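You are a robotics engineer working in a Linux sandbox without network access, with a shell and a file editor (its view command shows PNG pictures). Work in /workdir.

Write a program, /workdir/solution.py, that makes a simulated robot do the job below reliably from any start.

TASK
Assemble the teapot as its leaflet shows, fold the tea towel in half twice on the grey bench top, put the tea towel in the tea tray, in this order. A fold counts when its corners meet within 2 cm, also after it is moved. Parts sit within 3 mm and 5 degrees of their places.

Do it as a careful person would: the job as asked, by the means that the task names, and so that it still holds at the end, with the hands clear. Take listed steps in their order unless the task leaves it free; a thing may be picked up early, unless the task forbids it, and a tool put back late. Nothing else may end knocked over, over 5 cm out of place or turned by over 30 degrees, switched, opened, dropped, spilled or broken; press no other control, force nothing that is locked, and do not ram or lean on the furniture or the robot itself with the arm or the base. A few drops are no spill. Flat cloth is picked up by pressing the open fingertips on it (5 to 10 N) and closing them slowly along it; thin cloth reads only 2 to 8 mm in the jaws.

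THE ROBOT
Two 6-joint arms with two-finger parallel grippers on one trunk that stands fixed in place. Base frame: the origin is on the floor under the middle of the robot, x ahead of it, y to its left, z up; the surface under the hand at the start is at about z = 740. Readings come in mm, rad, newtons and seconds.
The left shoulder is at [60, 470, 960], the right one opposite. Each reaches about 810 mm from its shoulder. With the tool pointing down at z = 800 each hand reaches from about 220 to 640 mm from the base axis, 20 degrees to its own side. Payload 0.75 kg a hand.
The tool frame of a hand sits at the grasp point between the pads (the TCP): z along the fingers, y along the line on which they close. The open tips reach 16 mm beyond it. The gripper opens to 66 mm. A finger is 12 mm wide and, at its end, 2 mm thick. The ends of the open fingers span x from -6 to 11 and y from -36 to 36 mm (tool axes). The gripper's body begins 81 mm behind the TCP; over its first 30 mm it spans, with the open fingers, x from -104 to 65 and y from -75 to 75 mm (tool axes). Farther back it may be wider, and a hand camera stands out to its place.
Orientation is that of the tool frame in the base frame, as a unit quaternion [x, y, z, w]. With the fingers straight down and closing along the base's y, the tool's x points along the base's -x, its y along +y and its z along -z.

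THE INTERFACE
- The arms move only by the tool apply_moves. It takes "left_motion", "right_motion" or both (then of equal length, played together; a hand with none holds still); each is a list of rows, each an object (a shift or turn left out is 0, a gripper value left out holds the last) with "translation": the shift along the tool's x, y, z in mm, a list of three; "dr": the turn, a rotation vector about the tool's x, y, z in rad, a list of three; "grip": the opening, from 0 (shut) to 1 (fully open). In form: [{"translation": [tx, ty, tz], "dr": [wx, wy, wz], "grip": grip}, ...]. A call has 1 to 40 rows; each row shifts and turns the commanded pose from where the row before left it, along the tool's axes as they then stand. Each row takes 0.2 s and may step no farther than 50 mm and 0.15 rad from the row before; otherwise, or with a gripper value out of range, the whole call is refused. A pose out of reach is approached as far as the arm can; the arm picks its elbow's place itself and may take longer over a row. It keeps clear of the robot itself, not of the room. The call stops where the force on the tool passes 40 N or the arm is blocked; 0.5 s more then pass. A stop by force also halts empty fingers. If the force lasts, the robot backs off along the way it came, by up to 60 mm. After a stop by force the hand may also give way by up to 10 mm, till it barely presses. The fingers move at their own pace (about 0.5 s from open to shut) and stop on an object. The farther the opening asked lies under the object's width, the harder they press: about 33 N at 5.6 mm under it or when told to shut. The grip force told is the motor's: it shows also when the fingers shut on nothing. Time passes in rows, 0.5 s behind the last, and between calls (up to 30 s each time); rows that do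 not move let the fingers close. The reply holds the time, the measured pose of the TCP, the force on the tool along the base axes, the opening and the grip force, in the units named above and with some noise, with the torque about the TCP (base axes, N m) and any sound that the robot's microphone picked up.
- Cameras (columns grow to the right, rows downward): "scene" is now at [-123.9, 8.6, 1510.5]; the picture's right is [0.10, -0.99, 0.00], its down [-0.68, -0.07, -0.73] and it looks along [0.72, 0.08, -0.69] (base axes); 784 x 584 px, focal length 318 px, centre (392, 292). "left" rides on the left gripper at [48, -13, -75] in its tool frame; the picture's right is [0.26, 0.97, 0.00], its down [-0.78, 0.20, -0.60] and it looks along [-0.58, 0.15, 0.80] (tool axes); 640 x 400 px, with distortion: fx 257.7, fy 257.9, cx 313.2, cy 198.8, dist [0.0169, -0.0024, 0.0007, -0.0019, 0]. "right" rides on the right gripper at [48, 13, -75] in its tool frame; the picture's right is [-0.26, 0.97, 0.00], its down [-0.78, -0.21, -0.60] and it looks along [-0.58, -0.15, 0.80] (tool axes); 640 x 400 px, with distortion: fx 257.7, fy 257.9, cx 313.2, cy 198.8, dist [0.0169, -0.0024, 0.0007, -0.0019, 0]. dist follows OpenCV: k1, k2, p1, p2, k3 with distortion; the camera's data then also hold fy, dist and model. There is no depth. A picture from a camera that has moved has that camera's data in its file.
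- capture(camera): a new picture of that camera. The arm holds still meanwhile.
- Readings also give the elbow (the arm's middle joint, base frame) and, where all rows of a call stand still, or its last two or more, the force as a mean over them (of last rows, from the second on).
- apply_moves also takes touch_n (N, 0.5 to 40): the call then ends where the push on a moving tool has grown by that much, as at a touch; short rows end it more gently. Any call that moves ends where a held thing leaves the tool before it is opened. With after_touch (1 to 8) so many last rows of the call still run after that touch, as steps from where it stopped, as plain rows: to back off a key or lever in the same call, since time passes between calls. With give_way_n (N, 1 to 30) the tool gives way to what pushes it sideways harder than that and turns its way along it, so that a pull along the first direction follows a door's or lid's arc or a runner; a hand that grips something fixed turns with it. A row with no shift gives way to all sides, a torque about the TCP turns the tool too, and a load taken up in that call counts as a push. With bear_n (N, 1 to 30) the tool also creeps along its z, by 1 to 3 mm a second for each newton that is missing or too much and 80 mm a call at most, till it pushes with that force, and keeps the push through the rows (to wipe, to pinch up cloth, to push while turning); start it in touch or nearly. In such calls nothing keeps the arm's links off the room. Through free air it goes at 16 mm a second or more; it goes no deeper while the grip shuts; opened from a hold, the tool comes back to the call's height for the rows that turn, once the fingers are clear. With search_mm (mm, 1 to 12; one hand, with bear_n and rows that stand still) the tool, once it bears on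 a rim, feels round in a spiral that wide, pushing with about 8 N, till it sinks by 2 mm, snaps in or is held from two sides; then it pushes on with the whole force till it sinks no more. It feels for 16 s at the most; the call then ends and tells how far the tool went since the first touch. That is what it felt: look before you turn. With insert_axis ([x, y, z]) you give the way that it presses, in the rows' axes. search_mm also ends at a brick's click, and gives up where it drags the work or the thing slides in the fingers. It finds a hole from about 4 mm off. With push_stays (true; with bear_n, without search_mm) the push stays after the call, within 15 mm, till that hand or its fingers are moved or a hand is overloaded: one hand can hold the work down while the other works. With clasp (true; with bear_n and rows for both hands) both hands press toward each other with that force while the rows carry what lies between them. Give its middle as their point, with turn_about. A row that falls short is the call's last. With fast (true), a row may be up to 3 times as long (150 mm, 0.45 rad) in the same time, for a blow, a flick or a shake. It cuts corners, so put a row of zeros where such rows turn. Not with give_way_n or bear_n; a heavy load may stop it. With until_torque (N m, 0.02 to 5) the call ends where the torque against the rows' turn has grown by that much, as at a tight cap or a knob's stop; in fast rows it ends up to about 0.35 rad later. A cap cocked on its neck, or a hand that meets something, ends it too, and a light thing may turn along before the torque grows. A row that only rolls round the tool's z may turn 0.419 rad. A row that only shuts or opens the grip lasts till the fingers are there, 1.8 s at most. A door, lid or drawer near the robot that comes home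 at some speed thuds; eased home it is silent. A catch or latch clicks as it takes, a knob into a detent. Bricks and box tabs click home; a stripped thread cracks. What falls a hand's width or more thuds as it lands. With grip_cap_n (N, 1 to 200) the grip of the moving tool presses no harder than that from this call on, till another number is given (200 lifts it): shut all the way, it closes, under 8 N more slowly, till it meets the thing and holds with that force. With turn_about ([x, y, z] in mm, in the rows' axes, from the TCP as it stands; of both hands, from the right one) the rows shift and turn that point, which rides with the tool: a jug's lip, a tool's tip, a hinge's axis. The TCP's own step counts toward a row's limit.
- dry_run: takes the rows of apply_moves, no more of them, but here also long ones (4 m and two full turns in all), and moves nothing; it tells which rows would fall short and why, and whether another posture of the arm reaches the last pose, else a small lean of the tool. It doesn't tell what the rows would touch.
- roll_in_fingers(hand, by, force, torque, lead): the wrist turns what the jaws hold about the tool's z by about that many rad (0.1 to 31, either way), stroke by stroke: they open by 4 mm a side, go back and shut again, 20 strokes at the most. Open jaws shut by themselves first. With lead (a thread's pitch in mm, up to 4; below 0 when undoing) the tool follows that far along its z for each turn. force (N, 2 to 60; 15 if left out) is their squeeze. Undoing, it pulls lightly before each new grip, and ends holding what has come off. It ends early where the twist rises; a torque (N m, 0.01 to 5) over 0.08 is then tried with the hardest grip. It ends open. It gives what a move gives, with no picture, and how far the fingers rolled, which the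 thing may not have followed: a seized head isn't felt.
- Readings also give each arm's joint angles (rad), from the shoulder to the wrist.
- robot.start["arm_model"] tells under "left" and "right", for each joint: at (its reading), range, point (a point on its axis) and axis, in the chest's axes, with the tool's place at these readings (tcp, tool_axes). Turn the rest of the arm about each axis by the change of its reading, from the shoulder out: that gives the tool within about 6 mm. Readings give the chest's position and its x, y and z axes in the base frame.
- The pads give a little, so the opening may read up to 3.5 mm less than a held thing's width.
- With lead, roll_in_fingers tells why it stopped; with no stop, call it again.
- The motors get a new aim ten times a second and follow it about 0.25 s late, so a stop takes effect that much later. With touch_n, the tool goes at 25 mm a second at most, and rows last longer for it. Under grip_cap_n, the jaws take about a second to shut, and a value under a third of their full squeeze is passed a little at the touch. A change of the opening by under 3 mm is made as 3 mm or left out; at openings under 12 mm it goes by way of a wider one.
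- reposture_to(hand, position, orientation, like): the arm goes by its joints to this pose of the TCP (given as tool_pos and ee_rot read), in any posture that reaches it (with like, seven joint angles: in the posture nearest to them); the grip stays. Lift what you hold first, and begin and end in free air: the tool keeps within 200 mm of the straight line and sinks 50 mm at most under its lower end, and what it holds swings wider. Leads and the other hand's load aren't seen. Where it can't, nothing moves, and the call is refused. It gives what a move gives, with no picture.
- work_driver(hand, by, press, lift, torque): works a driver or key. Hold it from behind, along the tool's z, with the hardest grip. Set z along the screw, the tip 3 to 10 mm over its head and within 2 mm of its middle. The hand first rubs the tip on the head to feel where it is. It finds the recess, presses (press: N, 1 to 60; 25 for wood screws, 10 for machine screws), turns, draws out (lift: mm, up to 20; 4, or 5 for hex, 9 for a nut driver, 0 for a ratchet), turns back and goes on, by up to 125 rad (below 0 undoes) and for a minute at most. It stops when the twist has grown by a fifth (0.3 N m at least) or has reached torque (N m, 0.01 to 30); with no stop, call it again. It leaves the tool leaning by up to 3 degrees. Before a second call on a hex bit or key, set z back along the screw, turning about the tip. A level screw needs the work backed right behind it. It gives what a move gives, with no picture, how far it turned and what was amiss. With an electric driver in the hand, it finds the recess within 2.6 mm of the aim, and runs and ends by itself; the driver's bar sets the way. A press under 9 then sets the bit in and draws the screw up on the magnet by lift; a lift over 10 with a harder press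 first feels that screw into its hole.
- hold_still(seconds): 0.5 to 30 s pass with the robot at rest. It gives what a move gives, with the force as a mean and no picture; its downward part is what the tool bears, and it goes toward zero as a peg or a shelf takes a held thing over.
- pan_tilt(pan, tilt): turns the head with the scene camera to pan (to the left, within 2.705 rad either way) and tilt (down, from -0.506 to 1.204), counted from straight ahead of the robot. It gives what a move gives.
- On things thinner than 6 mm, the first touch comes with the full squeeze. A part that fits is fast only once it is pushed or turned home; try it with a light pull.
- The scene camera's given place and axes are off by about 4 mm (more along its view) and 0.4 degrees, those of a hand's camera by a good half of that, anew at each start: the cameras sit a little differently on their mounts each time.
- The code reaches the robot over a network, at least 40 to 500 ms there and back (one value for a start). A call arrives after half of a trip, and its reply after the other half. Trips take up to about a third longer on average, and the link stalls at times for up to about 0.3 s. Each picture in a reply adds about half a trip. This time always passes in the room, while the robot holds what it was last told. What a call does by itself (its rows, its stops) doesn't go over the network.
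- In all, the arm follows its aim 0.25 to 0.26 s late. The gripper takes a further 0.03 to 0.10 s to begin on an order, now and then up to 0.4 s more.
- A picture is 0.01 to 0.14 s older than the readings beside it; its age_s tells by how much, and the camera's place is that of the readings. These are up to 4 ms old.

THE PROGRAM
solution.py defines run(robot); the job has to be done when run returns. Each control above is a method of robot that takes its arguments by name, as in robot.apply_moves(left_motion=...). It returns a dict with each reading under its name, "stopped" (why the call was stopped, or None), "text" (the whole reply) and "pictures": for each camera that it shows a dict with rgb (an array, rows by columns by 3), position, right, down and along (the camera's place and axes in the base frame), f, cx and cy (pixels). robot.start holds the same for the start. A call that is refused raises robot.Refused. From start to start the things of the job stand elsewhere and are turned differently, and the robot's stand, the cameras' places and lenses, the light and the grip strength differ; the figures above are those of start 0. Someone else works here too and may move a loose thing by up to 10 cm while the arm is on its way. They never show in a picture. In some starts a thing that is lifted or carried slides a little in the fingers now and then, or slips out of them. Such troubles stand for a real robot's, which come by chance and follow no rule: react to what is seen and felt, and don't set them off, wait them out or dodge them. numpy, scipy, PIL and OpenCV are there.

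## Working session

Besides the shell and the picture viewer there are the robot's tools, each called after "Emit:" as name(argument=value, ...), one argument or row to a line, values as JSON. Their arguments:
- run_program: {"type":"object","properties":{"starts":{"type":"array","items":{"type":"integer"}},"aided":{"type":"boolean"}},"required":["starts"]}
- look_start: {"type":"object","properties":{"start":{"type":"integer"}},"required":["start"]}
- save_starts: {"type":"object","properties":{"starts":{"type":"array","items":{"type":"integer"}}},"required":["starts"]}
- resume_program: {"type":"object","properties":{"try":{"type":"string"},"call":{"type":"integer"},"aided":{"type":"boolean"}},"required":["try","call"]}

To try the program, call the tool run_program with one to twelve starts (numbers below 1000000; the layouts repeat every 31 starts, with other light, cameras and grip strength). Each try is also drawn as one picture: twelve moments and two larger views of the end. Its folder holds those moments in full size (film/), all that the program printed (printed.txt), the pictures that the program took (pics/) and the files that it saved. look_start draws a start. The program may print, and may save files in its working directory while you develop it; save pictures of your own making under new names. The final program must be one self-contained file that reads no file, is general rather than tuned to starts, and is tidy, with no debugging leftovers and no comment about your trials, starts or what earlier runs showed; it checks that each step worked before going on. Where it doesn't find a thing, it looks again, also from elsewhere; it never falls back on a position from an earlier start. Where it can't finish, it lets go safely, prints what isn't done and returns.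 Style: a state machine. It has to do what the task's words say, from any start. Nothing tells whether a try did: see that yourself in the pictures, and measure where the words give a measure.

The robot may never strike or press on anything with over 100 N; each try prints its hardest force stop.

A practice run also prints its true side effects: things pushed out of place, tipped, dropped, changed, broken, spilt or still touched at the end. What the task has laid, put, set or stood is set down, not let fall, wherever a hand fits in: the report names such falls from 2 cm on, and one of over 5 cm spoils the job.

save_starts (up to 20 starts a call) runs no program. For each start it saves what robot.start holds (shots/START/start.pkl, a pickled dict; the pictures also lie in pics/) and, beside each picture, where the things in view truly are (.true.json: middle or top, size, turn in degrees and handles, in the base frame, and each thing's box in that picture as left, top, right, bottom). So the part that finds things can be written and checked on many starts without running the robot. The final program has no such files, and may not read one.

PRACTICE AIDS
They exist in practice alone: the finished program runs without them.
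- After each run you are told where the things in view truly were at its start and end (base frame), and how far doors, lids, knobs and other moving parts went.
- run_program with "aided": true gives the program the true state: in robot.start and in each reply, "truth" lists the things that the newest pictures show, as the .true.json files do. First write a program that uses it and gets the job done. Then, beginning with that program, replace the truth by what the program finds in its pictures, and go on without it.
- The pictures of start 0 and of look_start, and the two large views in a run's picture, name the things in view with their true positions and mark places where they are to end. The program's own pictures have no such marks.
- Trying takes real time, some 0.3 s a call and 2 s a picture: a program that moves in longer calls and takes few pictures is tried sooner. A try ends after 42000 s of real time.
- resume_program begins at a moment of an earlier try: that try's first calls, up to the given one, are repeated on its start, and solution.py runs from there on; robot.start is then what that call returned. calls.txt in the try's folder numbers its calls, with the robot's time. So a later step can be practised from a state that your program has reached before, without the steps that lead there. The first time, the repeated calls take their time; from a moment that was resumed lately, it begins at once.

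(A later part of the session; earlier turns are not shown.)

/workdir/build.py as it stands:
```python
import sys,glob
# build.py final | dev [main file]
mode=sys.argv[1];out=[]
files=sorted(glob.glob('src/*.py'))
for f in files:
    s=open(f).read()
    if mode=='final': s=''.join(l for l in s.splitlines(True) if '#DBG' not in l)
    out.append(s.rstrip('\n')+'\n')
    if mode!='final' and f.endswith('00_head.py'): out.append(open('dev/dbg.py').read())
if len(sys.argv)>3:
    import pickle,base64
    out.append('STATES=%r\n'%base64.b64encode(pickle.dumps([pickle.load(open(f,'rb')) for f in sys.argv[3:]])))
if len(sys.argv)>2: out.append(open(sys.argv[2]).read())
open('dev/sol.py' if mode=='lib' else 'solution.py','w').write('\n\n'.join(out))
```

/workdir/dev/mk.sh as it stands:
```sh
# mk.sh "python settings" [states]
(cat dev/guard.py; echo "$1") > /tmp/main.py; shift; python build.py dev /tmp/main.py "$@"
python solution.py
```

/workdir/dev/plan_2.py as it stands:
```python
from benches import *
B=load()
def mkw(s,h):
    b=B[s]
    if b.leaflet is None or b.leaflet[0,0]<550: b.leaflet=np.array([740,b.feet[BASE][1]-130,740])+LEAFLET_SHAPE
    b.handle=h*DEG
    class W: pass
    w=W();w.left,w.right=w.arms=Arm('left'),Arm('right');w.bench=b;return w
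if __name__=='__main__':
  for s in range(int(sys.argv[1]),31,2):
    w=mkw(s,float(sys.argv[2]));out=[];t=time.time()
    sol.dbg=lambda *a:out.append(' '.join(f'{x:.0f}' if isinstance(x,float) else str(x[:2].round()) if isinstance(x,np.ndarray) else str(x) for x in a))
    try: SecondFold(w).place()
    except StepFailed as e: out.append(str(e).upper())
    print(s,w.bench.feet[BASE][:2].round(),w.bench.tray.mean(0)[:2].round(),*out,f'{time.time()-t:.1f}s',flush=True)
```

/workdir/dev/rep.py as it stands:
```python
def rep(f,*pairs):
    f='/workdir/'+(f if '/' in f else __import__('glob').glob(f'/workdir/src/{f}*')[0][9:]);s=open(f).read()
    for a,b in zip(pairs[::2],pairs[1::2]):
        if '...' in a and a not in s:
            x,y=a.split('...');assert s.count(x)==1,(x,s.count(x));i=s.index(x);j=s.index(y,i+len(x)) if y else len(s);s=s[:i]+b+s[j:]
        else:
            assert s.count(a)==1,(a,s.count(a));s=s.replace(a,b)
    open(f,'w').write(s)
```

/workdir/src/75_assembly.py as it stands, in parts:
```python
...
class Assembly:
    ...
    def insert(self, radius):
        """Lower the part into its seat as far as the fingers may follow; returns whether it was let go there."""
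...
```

```bash
cd /workdir && cat src/85_folding.py
```

```text
# ---------------------------------------------------------------- folding the towel

class FirstFold(Handwork):
    """Both hands pinch the middles of the short edges, lift the towel so that it hangs doubled, and lay it down."""

    LIFT = 168

    def free_place(self, cloth):
        """Where the open towel should lie: where it is, unless it touches the tray or the teapot."""
        footprints = self.bench.footprints()[len(SIGHT_LINE):]
        if cloth.clearance(footprints) > 3:
            return cloth
        return max((cloth.shifted(by) for by in product(range(-20, 41, 10), range(-50, 51, 5))),
                   key=lambda place: min(place.clearance(footprints), 22) - length(place.middle - cloth.middle) / 10)

    def grasp(self, arm, cloth):
        """The hand's pose at its end of the towel, leaning or farther in where things stand close."""
        obstacles = self.bench.obstacles()
        leans = (-15, -25, -5, 5, 15) if arm is self.worker.left else (0, -10, 10, -20, 20)
        poses = (pressing(cloth.point(-arm.sign * (FLAT[0] / 2 - inside), 0),
                          tool_axes(cloth.angle + np.pi * (arm.sign < 0), lean * DEG))
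                 for inside in (15, 22, 30) for lean in leans)
        gap, pose = first_ample(poses, lambda pose: leeway(arm, [pose, raised(pose, 70), raised(pose, self.LIFT)],
                                                           self.GAP, obstacles), 14)
        if gap < 4:
            raise StepFailed(f"the {arm.side} hand has no room at the tea towel's edge")
        return pose

    def laying(self, cloth, grasps, strip):
        """Each hand's poses for laying down the strip: in the air, trailing its edges, at the crease and beyond it."""
        turn, back = rot_z(strip.angle - cloth.angle), np.clip(strip.middle[0] - 250, 100, 130)
        way = (-back, self.LIFT), (-back, 138), (-35, 110), (54, 8), (108, 6), (108, 56)
        return {arm: [(strip.point(0, ahead, height) + turn @ (point - cloth.middle), turn @ axes)
                      for ahead, height in way]
                for arm, (point, axes) in grasps.items()}

    def place(self, cloth, grasps):
        obstacles, footprints = self.bench.obstacles(), self.bench.footprints()
        strips = [Cloth(at_height((x, cloth.middle[1] + y), BENCH + CLOTH), angle * DEG, STRIP)
                  for x in range(330, 431, 20) for y in range(-120, 121, 10) for angle in range(-90, -54, 7)]
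        strips.sort(key=lambda strip: abs(strip.middle[1]) / 50 + abs(strip.middle[0] - 390) / 20 - strip.angle * 20
                    - min(strip.clearance(footprints), 35))

        def measure(strip):
            return min(strip.clearance(footprints) + 4, *(leeway(arm, poses, 26, obstacles)
                                                          for arm, poses in self.laying(cloth, grasps, strip).items()))

        gap, strip = first_ample(strips, measure, 16)
        dbg("strip place", gap, strip.middle, strip.angle / DEG, strip.clearance(footprints))  #DBG
        if gap < 4:
            raise StepFailed("there is no room to lay down the tea towel")
        return strip

    @staticmethod
    def middle_of_end(view, cloth, **options):
        """Halfway between the two corners that a hand's picture shows."""
        corners = [(-view.arm.sign, side) for side in (1, -1)]
        return np.mean([find_corner(view, cloth, *corner, **options).corner(*corner) for corner in corners], axis=0)

    def check_even(self, cloth):
        """See that the jaws have gathered as much of the one half as of the other."""
        for arm in self.worker.arms:
            middle = self.middle_of_end(self.worker.hand_view(arm), cloth._replace(size=(FLAT[0], 225)), least=0.3)
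            dbg("even", (middle - tips_of(arm.pose)) @ cloth.across)  #DBG
            if abs((middle - tips_of(arm.pose)) @ cloth.across) > 8:
                raise StepFailed(f"the {arm.side} hand has not pinched the tea towel at its middle")

    def run(self, cloth):
        worker, arms = self.worker, self.worker.arms
        worker.grip(arms, self.GAP, grip_cap_n=200)
        middles = []
        for arm in arms:
            corners = [cloth.corner(-arm.sign, side) for side in (1, -1)]
            middles.append(self.middle_of_end(self.look_at(arm, raised(self.grasp(arm, cloth), 120), corners), cloth))
        cloth = Cloth(np.mean(middles, axis=0), bearing(middles[1] - middles[0]), FLAT)
        grasps = {arm: self.grasp(arm, cloth) for arm in arms}
        strip = self.place(cloth, grasps)
        above, *landing, beyond, clear = in_step(self.laying(cloth, grasps, strip))
        worker.together({arm: raised(grasps[arm], 60) for arm in arms}, step=20)
        self.pinch(grasps)
        worker.together({arm: raised(grasps[arm], 30) for arm in arms}, step=10)
        dbg_snap(worker, "left right", "pinched")  #DBG
        self.check_even(cloth)
        worker.together({arm: raised(grasps[arm], self.LIFT) for arm in arms}, step=12)
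        dbg_snap(worker, "left right", "hanging")  #DBG
        self.check_hold(arms)
        worker.together(above, step=15)
        worker.together(*landing, step=12)
        dbg_snap(worker, "left right", "laid")  #DBG
        worker.stroke({arm: 10 * strip.across for arm in arms}, [10, 18, 26])
        worker.together(beyond, clear, step=8)
        return strip


class SecondFold(Handwork):
    """The left hand lifts the near end of the crease, the right one takes both layers under it by their faces,
    and together they draw the strip closer and lay this end on the far one."""

    GAP = 44
    BITE = 41, 36               # how far in from the corners the right jaws should close, along and across the strip
    SPAN = 80                   # the distance between the hands
    # The hands' way over, as holding() takes it: they turn back, look at the far end, and come down on it.
    WAY = (224, 210, -15), (159, 172, -2), (110, 118, -5), (64, 80, -10), (27, 48, -22), (7, 30, -35)

    def __init__(self, worker):
        super().__init__(worker)
        self.places = None      # where the strip should lie to be taken, and where the folded packet will lie
        self.bite = self.BITE   # as it was seen

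    def lifting(self, strip):
        """The left hand's poses: across the crease, with the end lifted like a tent, and let down again."""
        spot = strip.corner(-1, 1) + 17 * strip.along - 4 * strip.across + UP
        choices = ([pressing(spot, tool_axes(strip.angle, max(lean + 15, 10) * DEG)),
                    tips_at(spot - 38 * strip.across + 72 * UP, tool_axes(strip.angle, lean * DEG, slant * DEG)),
                    tips_at(spot - 10 * strip.across + 33 * UP, tool_axes(strip.angle, lean * DEG, (slant - 10) * DEG))]
                   for lean, slant in ((-15, 30), (-10, 31), (-5, 33), (0, 36), (5, 40)))
        return self.easiest(self.worker.left, choices)

    def scooping(self, strip):
        """The right hand's poses: over the corners, then with its lower finger sliding under the lifted end."""
        def poses(lean):
            axes = tool_axes(strip.angle + np.pi / 2, lean * DEG, 40 * DEG)
            spot = strip.corner(-1, -1) - self.GAP / 2 * axes[:, 1]
            return [tips_at(spot + rot_z(strip.angle) @ point, axes)
                    for point in ((-22, -8, 48), (-36, 36, 45), (-33, 36, 13), (-27, 36, 3.5), (13, 34, 3))]

        return self.easiest(self.worker.right, map(poses, (20, 25, 30)))

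    def holding(self, packet, behind, height, slant):
        """Both hands' poses with the held corners so far behind and above those that they are to meet."""
        left, right = self.worker.arms
        spot = packet.corner(1, -1) + rot_z(packet.angle) @ [14 - self.bite[0] - behind, self.bite[1] + 1, height]
        lefts = ([tips_at(spot + self.SPAN * packet.across + 8 * UP, tool_axes(packet.angle, lean * DEG, tilt * DEG))]
                 for tilt in (48, 41) for lean in range(-5, 31, 5))
        # The more the right hand leans, the lower the corners hang from it.
        rights = ([tips_at(spot + more / 2 * UP, tool_axes(packet.angle + np.pi / 2, (20 + more) * DEG, slant * DEG))]
                  for more in (0, 5, 10, 15))
        return {left: self.easiest(left, lefts)[0], right: self.easiest(right, rights)[0]}

    def room_at(self, places):
        """The least room that the cloth and the hands have while the fold is made there."""
        (left, right), (strip, packet) = self.worker.arms, places
        obstacles, footprints = self.bench.obstacles(), self.bench.footprints()
        way = [self.holding(packet, *point) for point in self.WAY]
        lefts = [*self.lifting(strip.shifted((0, -12))), *(poses[left] for poses in way), withdrawn(way[-1][left], 40)]
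        way.append(self.holding(packet, -35, 30, -35))
        rights = self.scooping(strip.shifted((0, 15))) + [poses[right] for poses in way]
        return min(leeway(left, lefts, self.GAP, obstacles) - 8, leeway(right, rights, self.GAP, obstacles),
                   *(cloth.clearance(footprints) + 8 for cloth in places))

    def possible_places(self):
        """Places for the strip and the packet that touch nothing, the handiest first."""
        footprints, pairs = self.bench.footprints(), []
        for angle, x, y, near in product(range(-55, 11, 5), (370, 390, 410), range(-100, 121, 10), (350, 330)):
            packet = Cloth(at_height((x, y), BENCH + CLOTH), angle * DEG, PACKET)
            strip = packet._replace(size=STRIP)
            strip = strip.shifted(strip.along * (near - strip.corner(-1, -1)[0]) / strip.along[0])
            free = min(strip.clearance(footprints), packet.clearance(footprints), 30)
            if free > 5:
                pairs.append((abs(angle + 33) / 5 + abs(y) / 20 + abs(x - 400) / 20 - near / 5 - free, strip, packet))
        return [pair[1:] for pair in sorted(pairs, key=lambda pair: pair[0])]

    def place(self):
        """Where the strip should lie. A place once chosen is kept for as long as it leaves room."""
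        if self.places is None or self.room_at(self.places) < 7:
            gap, self.places = first_ample(self.possible_places(), self.room_at, 13)
            strip, packet = self.places; footprints = self.bench.footprints(); dbg("fold place", gap, strip.middle, packet.middle, strip.angle / DEG, strip.clearance(footprints), packet.clearance(footprints))  #DBG
            if gap < 4:
                raise StepFailed("there is no room for the second fold")
        return self.places[0]

    def take(self, strip):
        worker, (left, right) = self.worker, self.worker.arms
        if min(arm.inverse(pose)[2] for arm, poses in ((left, self.lifting(strip)), (right, self.scooping(strip)))
               for pose in poses) < 20 * DEG:
            raise StepFailed("the end of the tea towel is out of reach")
        worker.grip(worker.arms, self.GAP, grip_cap_n=200)
        view = self.look_at(left, raised(self.lifting(strip)[0], 70), [strip.corner(-1, 1)])
        strip = find_corner(view, strip, -1, 1, height=7)
        grasp, tent, lowered = self.lifting(strip)
        worker.move(left, raised(grasp, 35), step=15)
        self.pinch({left: grasp})
        worker.move(left, raised(grasp, 8), tent, step=8)
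        for aside in (0, 6, 11):
            worker.settle(left, raised(tent, aside / 2), tolerance=3, step=8)
            self.check_hold([left])
            way = self.scooping(strip.shifted(aside * strip.across))
            worker.travel(right, way[0])
            dbg_snap(worker, "right", "tent")  #DBG
            view = worker.hand_view(right)
            worker.move(right, *way[1:], step=5)
            self.bite = self.BITE
            with suppress(StepFailed):
                corner = find_corner(view, strip, -1, -1, height=4, least=0.5).corner(-1, -1)
                self.bite = (tips_of(right.pose) - corner) @ rot_z(strip.angle)
            dbg("bite", self.bite)  #DBG
            dbg_snap(worker, "right", "under")  #DBG
            worker.move(left, lowered, step=8)
            self.shut([right], 8, drift=0.5)
            dbg_snap(worker, "left right", "scooped")  #DBG
            if right.opening > TWO_LAYERS:
                return
            worker.stroke({right: -self.GAP / 2 * right.pose[1][:, 1]}, [15, 30, self.GAP])
            worker.move(right, way[2], way[1], step=8)
        raise StepFailed("the right hand does not get both layers")

    def aim_at_far_end(self, packet):
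        """The packet in line with the far corner, as the right hand's camera shows it on the way over."""
        origin = packet.corner(1, -1) - 254 * packet.along
        for behind, height, aside in ((159, 172, 0), (125, 135, 15), (125, 135, 35)):
            guess = packet.shifted(-aside * packet.across)
            self.worker.together(self.holding(guess, behind, height, -2), step=10)
            dbg_snap(self.worker, "right", "near")  #DBG
            with suppress(StepFailed):
                view = self.worker.hand_view(self.worker.right)
                corner = find_corner(view, guess, 1, -1, 45, least=0.7).corner(1, -1)
                packet = packet._replace(angle=bearing(corner - origin))
                dbg("more", length(corner - origin) - 250)  #DBG
                return packet.shifted(corner - packet.corner(1, -1))
        return packet

    def lay(self):
        worker, (left, right), packet = self.worker, self.worker.arms, self.places[1]
        lifted = {arm: raised(arm.pose, 25) for arm in worker.arms}
        worker.together(lifted, self.holding(packet, *self.WAY[0]), step=13)
        dbg_snap(worker, "scene left right", "top")  #DBG
        self.check_hold(worker.arms)
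        packet = self.aim_at_far_end(packet)
        worker.together(*(self.holding(packet, *point) for point in self.WAY[2:]), step=9)
        dbg_snap(worker, "left right", "down")  #DBG
        worker.stroke({left: 10 * left.pose[1][:, 1] + 6 * UP}, [7, 13, 19, 25])
        worker.move(left, withdrawn(left.pose, 40), step=6)
        dbg_snap(worker, "left right", "low")  #DBG
        worker.grip([right], 8)
        worker.move(right, self.holding(packet, -8, 23, -35)[right], step=4, opening=25)
        dbg_snap(worker, "right", "open")  #DBG
        worker.move(right, self.holding(packet, -35, 23, -33)[right], step=6)
        dbg_snap(worker, "right", "free")  #DBG
        worker.together({left: raised(left.pose, 50), right: (right.pose[0] + [-25, -45, 40], right.pose[1])})
        return packet


class Tow(Handwork):
    """The right hand pinches the packet's closed corner, where all layers join, and draws it over the tray's rim."""

    GAP = 36    # Only the corner's tip is taken: a deeper bite would draw the top layer along.
    DIAGONAL = np.arctan2(PACKET[1], -PACKET[0])
    # The hand's way, which swings the trailing packet round: along and across the tray, height and heading.
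    WAY = ((60, -30, 30, 85), (68, 90, 30, 92), (38, 120, 30, 105),
           (-15, 114, 28, 127), (-56, 88, 22, 144), (-83, 60, 8, 153))

    @property
    def berth(self):
        """The packet as it lies in the tray, with the closed corner at the far right."""
        tray = self.bench.tray
        return Cloth(at_height(tray.mean(0), TRAY_FLOOR + CLOTH), bearing(tray[0] - tray[1]), PACKET)

    def is_home(self, packet):
        dbg("home", [inset(self.bench.tray, packet.corner(*corner)) for corner in SQUARE[:, :2]])  #DBG
        return min(inset(self.bench.tray, packet.corner(*corner)) for corner in SQUARE[:, :2]) > 10

    def holding(self, point, heading):
        """The hand's pose with its jaws at a point and closing along the heading."""
        arm, obstacles = self.worker.right, self.bench.obstacles()
        poses = (pressing(point, tool_axes(heading + np.pi / 2, lean * DEG, -5 * DEG)) for lean in (0, 10, -10, 20, 30))
        return first_ample(poses, lambda pose: leeway(arm, [raised(pose, 45)], self.GAP, obstacles), 20)

    def place(self):
        """Where the packet should lie beside the tray, with the closed corner pointing at it."""
        berth, footprints = self.berth, self.bench.footprints()
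        packet = Cloth(at_height(berth.middle, BENCH + CLOTH), berth.angle + 80 * DEG - self.DIAGONAL, PACKET)
        places = (packet.shifted(berth.point(along, -aside) - packet.corner(-1, 1))
                  for aside in (140, 160, 190) for along in range(50, -80, -10))
        return first_ample(places, lambda place: place.clearance(footprints), 15)[1]

    def run(self, packet):
        worker, arm, berth = self.worker, self.worker.right, self.berth
        heading = packet.angle + self.DIAGONAL
        worker.grip([arm], self.GAP, grip_cap_n=200)
        gap, above = self.holding(packet.corner(-1, 1) + 70 * UP, heading)
        if gap < 4:
            raise StepFailed("the right hand cannot take the folded tea towel")
        packet = find_corner(self.look_at(arm, above, [packet.corner(-1, 1)]), packet, -1, 1, height=8)
        spot = packet.corner(-1, 1) - (self.GAP / 2 - 5) * direction(heading) + UP
        grasp = self.holding(spot, heading)[1]
        worker.move(arm, raised(grasp, 40), step=15)
        self.pinch({arm: grasp}, drift=0.6)
        dbg_snap(worker, "right", "pinched")  #DBG
        worker.shift(arm, 34 * UP, step=10)
        dbg_snap(worker, "right", "lifted")  #DBG
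        poses = [self.holding(berth.point(*point), berth.angle + turn * DEG)[1] for *point, turn in self.WAY]
        worker.move(arm, *poses[:2], step=10)
        dbg_snap(worker, "scene right", "towing")  #DBG
        self.check_hold([arm])
        worker.move(arm, *poses[2:], step=10)
        dbg_snap(worker, "right", "towed")  #DBG
        worker.stroke({arm: -10 * arm.pose[1][:, 1]}, arm.opening + np.array([7, 14, 21]))
        worker.shift(arm, 60 * UP, step=8)
        dbg_snap(worker, "right", "loose")  #DBG
        return berth
```

```bash
cd /workdir && cat dev/tw3.py; python dev/tw3.py runs/076* runs/077* 2>&1 | cut -c1-200 | head -80
```

```text
import sys,re,glob,numpy as np
# tow: corners relative to the bottom one, in the packet's frame (along, across), frame from the diagonal
DI=np.arctan2(136,-196)
for d in sys.argv[1:]:
    L=open(d+'/log.txt').read().split('\n');on=False;out=[];last=None;ang=None
    for l in L:
        if 'STATE put_in_tray' in l: on=True;pre=last
        m=re.match(r'\[(\d+) \d+\] (see|pinched|lifted|towing|over|towed|loose) .*?TRUE (\[\[.*?\]\]) top (\S+)',l)
        if m:
            c=np.array(eval(m[3]),float);last=c
            if on and np.linalg.norm(c[:,None]-c,axis=2).max()<70:
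                t=[np.array(eval(x)) for x in re.findall(r'array\((\[.*?\])\)',l)]
                if t: v=t[-1]-c.mean(0);ang=np.arctan2(v[1],v[0])-DI
                if ang is None: continue
                R=np.array([[np.cos(ang),-np.sin(ang)],[np.sin(ang),np.cos(ang)]])
                f=lambda c:(c[:,:2]-c[1,:2])@R
                if not out: base=f(pre);out.append('pre'+str(base[[0,3,2]].round().astype(int).tolist()).replace(' ','')+' w%s'%re.findall(r'\), (\S+?)\)\]',l)[-1])
                out.append(m[2][:6]+str((f(c)-base)[[0,3,2]].round().astype(int).tolist()).replace(' ','')+('%.0f'%np.degrees(ang%(2*np.pi)) if t else ' =%.0f'%np.linalg.norm(c[:,None]-c,axis=2).max()))
                if m[2]=='see': on=False
    if out: print(d[5:],*out)
076_start221 pre[[9,1],[14,-2],[13,-1]] w3.2 pinche[[0,0],[0,4],[0,5]]109 lifted[[0,0],[1,3],[-1,5]]109 towing[[-3,0],[-1,4],[-1,5]]114 towed[[-3,1],[1,4],[1,5]]173 loose[[-2,1],[1,3],[1,5]]174 see[[-
076_start236 pre[[7,-1],[3,-1],[2,-2]] w4.2 pinche[[0,0],[0,2],[-2,4]]95 lifted[[-1,1],[0,2],[-3,5]]94 towing[[-1,2],[-1,4],[-4,7]]93 towed[[0,2],[1,5],[-2,8]]152 loose[[-1,2],[0,4],[-2,8]]153 see[[-1
076_start238 pre[[7,-1],[-3,-10],[-4,-8]] w4.0 pinche[[1,1],[1,1],[1,2]]130 lifted[[0,0],[1,1],[0,1]]129 towing[[-2,2],[1,2],[0,4]]125 towed[[-1,2],[2,2],[2,3]]186 loose[[-1,1],[1,1],[1,4]]187 see[[-1
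076_start240 pre[[5,-1],[-2,-9],[-4,-9]] w5.9 pinche[[1,0],[1,0],[0,2]]108 lifted[[0,0],[1,1],[0,3]]107 towing[[-1,1],[1,2],[1,5]]109 towed[[0,1],[1,4],[1,4]]168 loose[[1,1],[1,4],[1,5]]169 see[[1,1],
076_start250 pre[[4,0],[4,-9],[2,-8]] w4.9 pinche[[0,0],[1,1],[-1,1]]108 lifted[[0,1],[1,1],[-1,3]]106 towing[[-1,3],[-2,3],[-4,4]]108 towed[[-1,2],[-1,3],[-2,4]]168 loose[[0,2],[-1,3],[-2,4]]169 see[
076_start251 pre[[7,-3],[4,-7],[3,-7]] w4.3 pinche[[0,1],[-1,1],[-1,3]]111 lifted[[0,0],[-1,0],[-1,3]]109 towing[[-3,3],[-4,4],[-3,5]]107 towed[[-2,2],[-2,3],[-1,6]]168 loose[[-2,2],[-2,3],[-2,5]]170 
076_start258 pre[[5,-1],[12,-3],[8,-1]] w2.3 pinche[[0,1],[1,2],[-5,1]]106 lifted[[-1,1],[-1,1],[-5,1]]104 towing[[-2,2],[-3,3],[-8,0]]119 towed[[-3,2],[-3,3],[-8,0]]181 loose[[-2,2],[-2,4],[-7,1]]181
076_start259 pre[[5,-4],[-4,-9],[-5,-11]] w4.8 pinche[[1,0],[1,-1],[1,3]]111 lifted[[0,0],[0,0],[0,3]]110 towing[[-1,2],[-1,2],[-1,6]]105 towed[[-1,2],[-1,5],[0,8]]166 loose[[-1,2],[-1,5],[0,8]]166 se
076_start267 pre[[4,-2],[0,-9],[-2,-9]] w4.9 pinche[[0,0],[0,1],[-1,2]]95 lifted[[-1,-1],[-1,1],[-2,2]]93 towing[[-1,1],[-1,3],[-1,4]]94 towed[[-1,1],[1,3],[0,5]]154 loose[[0,2],[1,3],[2,4]]155 see[[0
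076_start269 pre[[7,-1],[-1,-8],[-2,-5]] w3.8 pinche[[0,0],[0,0],[-1,1]]128 lifted[[0,0],[-1,1],[-1,1]]126 towing[[-2,1],[-3,4],[-4,3]]117 towed[[0,2],[-1,3],[0,3]]179 loose[[0,3],[-1,4],[-1,3]]180 se
076_start276 pre[[6,-3],[-4,-10],[-6,-9]] w8.1 pinche[[0,0],[1,-1],[0,0]]121 lifted[[0,0],[1,0],[0,0]]118 towing[[-3,3],[-2,2],[-3,4]]114 towed[[-1,3],[0,5],[-1,7]]179 loose[[-1,3],[0,6],[-1,7]]180 se
076_start277 pre[[6,-1],[0,-9],[0,-7]] w4.6 pinche[[-1,0],[0,1],[-1,3]]107 lifted[[-1,0],[0,1],[-1,3]]105 towing[[-3,2],[-1,2],[-3,5]]107 towed[[-2,2],[0,3],[0,5]]167 loose[[-2,2],[0,3],[0,5]]168 see[
077_start279 pre[[6,-1],[-3,-6],[-3,-4]] w7.3 pinche[[1,0],[1,0],[0,1]]113 lifted[[0,0],[1,0],[0,1]]112 towing[[-2,1],[2,2],[0,3]]104 towed[[0,2],[0,3],[1,3]]168 loose[[0,2],[0,3],[1,3]]170 see[[0,2],
077_start280 pre[[7,-1],[-4,-3],[-6,-2]] w4.8 pinche[[0,0],[-1,2],[-2,1]]94 lifted[[-1,0],[-2,2],[-3,1]]94 towing[[-2,2],[-1,3],[-1,4]]99 towed[[-1,1],[0,4],[-1,4]]165 loose[[-1,1],[-1,3],[-2,4]]166 s
077_start283 pre[[8,-1],[3,-5],[1,-6]] w4.1 pinche[[0,0],[0,0],[0,2]]110 lifted[[0,0],[0,0],[0,3]]109 towing[[-4,2],[-2,2],[0,5]]107 towed[[-3,3],[-3,3],[0,6]]171 loose[[-3,3],[-3,2],[0,6]]172 see[[-3
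077_start284 pre[[1,-3],[-1,-8],[-3,-7]] w6.8 pinche[[1,0],[1,1],[0,2]]109 lifted[[1,0],[2,1],[0,2]]106 towing[[1,1],[1,3],[2,4]]104 towed[[0,2],[0,4],[1,4]]167 loose[[0,2],[-1,4],[2,4]]168 see[[0,2],
077_start285 pre[[7,0],[-6,-12],[-7,-9]] w6.1 pinche[[0,0],[0,1],[-4,3]]108 lifted[[0,1],[0,1],[-5,4]]106 towing[[-2,1],[-2,3],[-3,6]]99 towed[[1,2],[2,3],[0,6]]166 loose[[1,2],[2,4],[0,6]]167 see[[1,
077_start286 pre[[5,-5],[2,-8],[-3,-9]] w5.4 pinche[[1,1],[1,1],[1,1]]124 lifted[[1,1],[0,0],[0,1]]122 towing[[-3,1],[-1,1],[2,3]]116 towed[[-1,2],[-1,3],[2,4]]180 loose[[-1,2],[-2,3],[2,4]]181 see[[-
077_start287 pre[[6,-1],[4,-9],[1,-8]] w5.5 pinche[[0,1],[0,2],[-1,3]]111 lifted[[0,1],[0,2],[-1,3]]109 towing[[-2,2],[-3,3],[-3,4]]106 towed[[-2,2],[-2,4],[-2,5]]169 loose[[-2,2],[-2,5],[-2,6]]172 se
077_start288 pre[[5,-1],[2,-8],[0,-9]] w4.9 pinche[[0,0],[-1,3],[-2,5]]97 lifted[[0,0],[-1,3],[-2,5]]97 towing[[-2,1],[-1,4],[-1,6]]102 towed[[-1,2],[-1,4],[-1,8]]164 loose[[-1,1],[0,5],[-2,8]]166 see
077_start292 pre[[7,-2],[12,0],[8,1]] w3.8 pinche[[1,2],[0,1],[-2,2]]111 lifted[[1,1],[0,0],[-3,1]]110 towing[[-3,4],[-4,5],[-5,4]]112 towed[[-2,4],[-2,4],[-4,4]]176 loose[[-2,3],[-2,3],[-4,3]]177 see
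077_start293 pre[[4,-1],[2,-6],[-1,-8]] w6.2 pinche[[1,-1],[1,1],[-1,3]]110 lifted[[0,-1],[0,0],[-2,4]]108 towing[[-1,0],[-1,2],[-4,5]]107 towed[[0,1],[0,2],[-2,6]]170 loose[[0,1],[-1,2],[-3,6]]172 se
```

```bash
cd /workdir && python - <<'E'
import sys;sys.path.insert(0,'dev')
from rep import rep
rep('85','[14 - self.bite[0] - behind, self.bite[1] + 1, height]','[15 - self.bite[0] - behind, self.bite[1] + 4, height]')
E
python build.py lib; cd dev; (python mock.py "range(0,31,2)" 180 > /tmp/m0.txt 2>&1 &  python mock.py "range(1,31,2)" 180 > /tmp/m1.txt 2>&1; wait); cat /tmp/m0.txt /tmp/m1.txt | cut -c1-140 | head -40; cd ..; sh dev/mk.sh ""
```

```text
Traceback (most recent call last):
  File "/workdir/dev/mock.py", line 2, in <module>
    from plan_2 import *
  File "/workdir/dev/plan_2.py", line 2, in <module>
    B=load()
  File "/workdir/dev/benches.py", line 7, in load
    for s,(leaf,) in enumerate(pickle.load(open('dev/benches.pkl','rb'))):
                                           ~~~~^^^^^^^^^^^^^^^^^^^^^^^^
FileNotFoundError: [Errno 2] No such file or directory: 'dev/benches.pkl'
Traceback (most recent call last):
  File "/workdir/dev/mock.py", line 2, in <module>
    from plan_2 import *
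  File "/workdir/dev/plan_2.py", line 2, in <module>
    B=load()
  File "/workdir/dev/benches.py", line 7, in load
    for s,(leaf,) in enumerate(pickle.load(open('dev/benches.pkl','rb'))):
                                           ~~~~^^^^^^^^^^^^^^^^^^^^^^^^
FileNotFoundError: [Errno 2] No such file or directory: 'dev/benches.pkl'
```

```bash
cd /workdir; (python dev/mock.py "range(0,31,2)" 180 > /tmp/m0.txt 2>&1 &  python dev/mock.py "range(1,31,2)" 180 > /tmp/m1.txt 2>&1; wait); cat /tmp/m0.txt /tmp/m1.txt | cut -c1-140 | head -40
```

```text
0 0 1 [390.  70.]-25 1 park1177:relbow=20
2 0 1 [390.   0.]-30 1 park1177:lelbow=20 park1177:relbow=20
4 0 1 [370. -70.]-25 1 Fir1968:lpot=17 park1177:lelbow=20 slide1869:lpot=20
6 0 1 [390.   0.]-35 1 Fir1956:lpot=15 press1782:lpot=15 shut1791:lpot=15 park1177:lelbow=20 park1177:relbow=20 slide1871:lpot=17
8 0 1 [390.   0.]-35 1 park1177:lelbow=20 park1177:relbow=20
10 0 1 [390.   0.]-35 1 Fir1968:lpot=20 park1177:lelbow=20
12 0 1 [410.   0.]-30 1 park1177:lelbow=20
14 0 1 [390.   0.]-35 1 park1177:lelbow=20 park1177:relbow=20
16 0 1 [390.   0.]-35 1 Fir1968:lpot=16 park1177:lelbow=20 park1177:relbow=20
18 0 1 [390.   0.]-35 1 Fir1968:lpot=16 park1177:relbow=20
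20 0 1 [390.   0.]-35 1 Fir1968:lpot=20 park1177:lelbow=20 park1177:relbow=20
22 0 1 [390.   0.]-35 1 Fir1968:lpot=16 park1177:lelbow=20 park1177:relbow=20 lay2109:lpot=17
24 0 1 [390.   0.]-35 1 park1177:lelbow=20 park1177:relbow=20
26 0 1 [410.   0.]-35 1 park1177:lelbow=20 park1177:relbow=20
28 1 1 [410.  40.]-35 1 park1177:relbow=20 press1782:lpot=20 shut1791:lpot=20 park1177:lelbow=20
30 0 1 [390.   0.]-35 1 park1177:lelbow=20 park1177:relbow=20
1 0 1 [410.  20.]-30 1 park1177:lelbow=20 park1177:relbow=20
3 1 1 [390. -10.]-35 1 park1177:relbow=20 Fir1968:lpot=17 park1177:lelbow=20
5 1 1 [410.   0.]-40 1 park1177:relbow=20 Fir1968:lpot=15 park1177:lelbow=20
7 0 1 [410.  20.]-30 1 Fir1968:lpot=16 press1782:lpot=16 shut1791:lpot=16 park1177:lelbow=20 park1177:relbow=20
9 0 1 [410.   0.]-45 1 park1177:lelbow=20 park1177:relbow=20
11 0 2 [390.  70.]-25 1 park1177:relbow=20
13 0 1 [410.   0.]-35 1 park1177:lelbow=20 park1177:relbow=20
15 0 1 [410.   0.]-35 1 Fir1968:lpot=20 park1177:lelbow=20
17 0 1 [410.   0.]-30 1 park1177:lelbow=20 park1177:relbow=20
19 0 1 [390. -10.]-35 1 Fir1968:lpot=15 park1177:lelbow=20 park1177:relbow=20
21 0 1 [390.  50.]-25 1 park1177:relbow=20 take2068:rrest=10
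23 0 1 [390.   0.]-35 1 Fir1968:lpot=19 park1177:lelbow=20 park1177:relbow=20
25 0 1 [390.   0.]-30 1 park1177:lelbow=20 park1177:relbow=20
27 1 1 [390.   0.]-35 1 park1177:relbow=20 look_at1777:lpot=20 lay2108:lpot=18
29 0 1 [390.   0.]-35 1 Fir1968:lpot=16 park1177:lelbow=20 park1177:relbow=20
```

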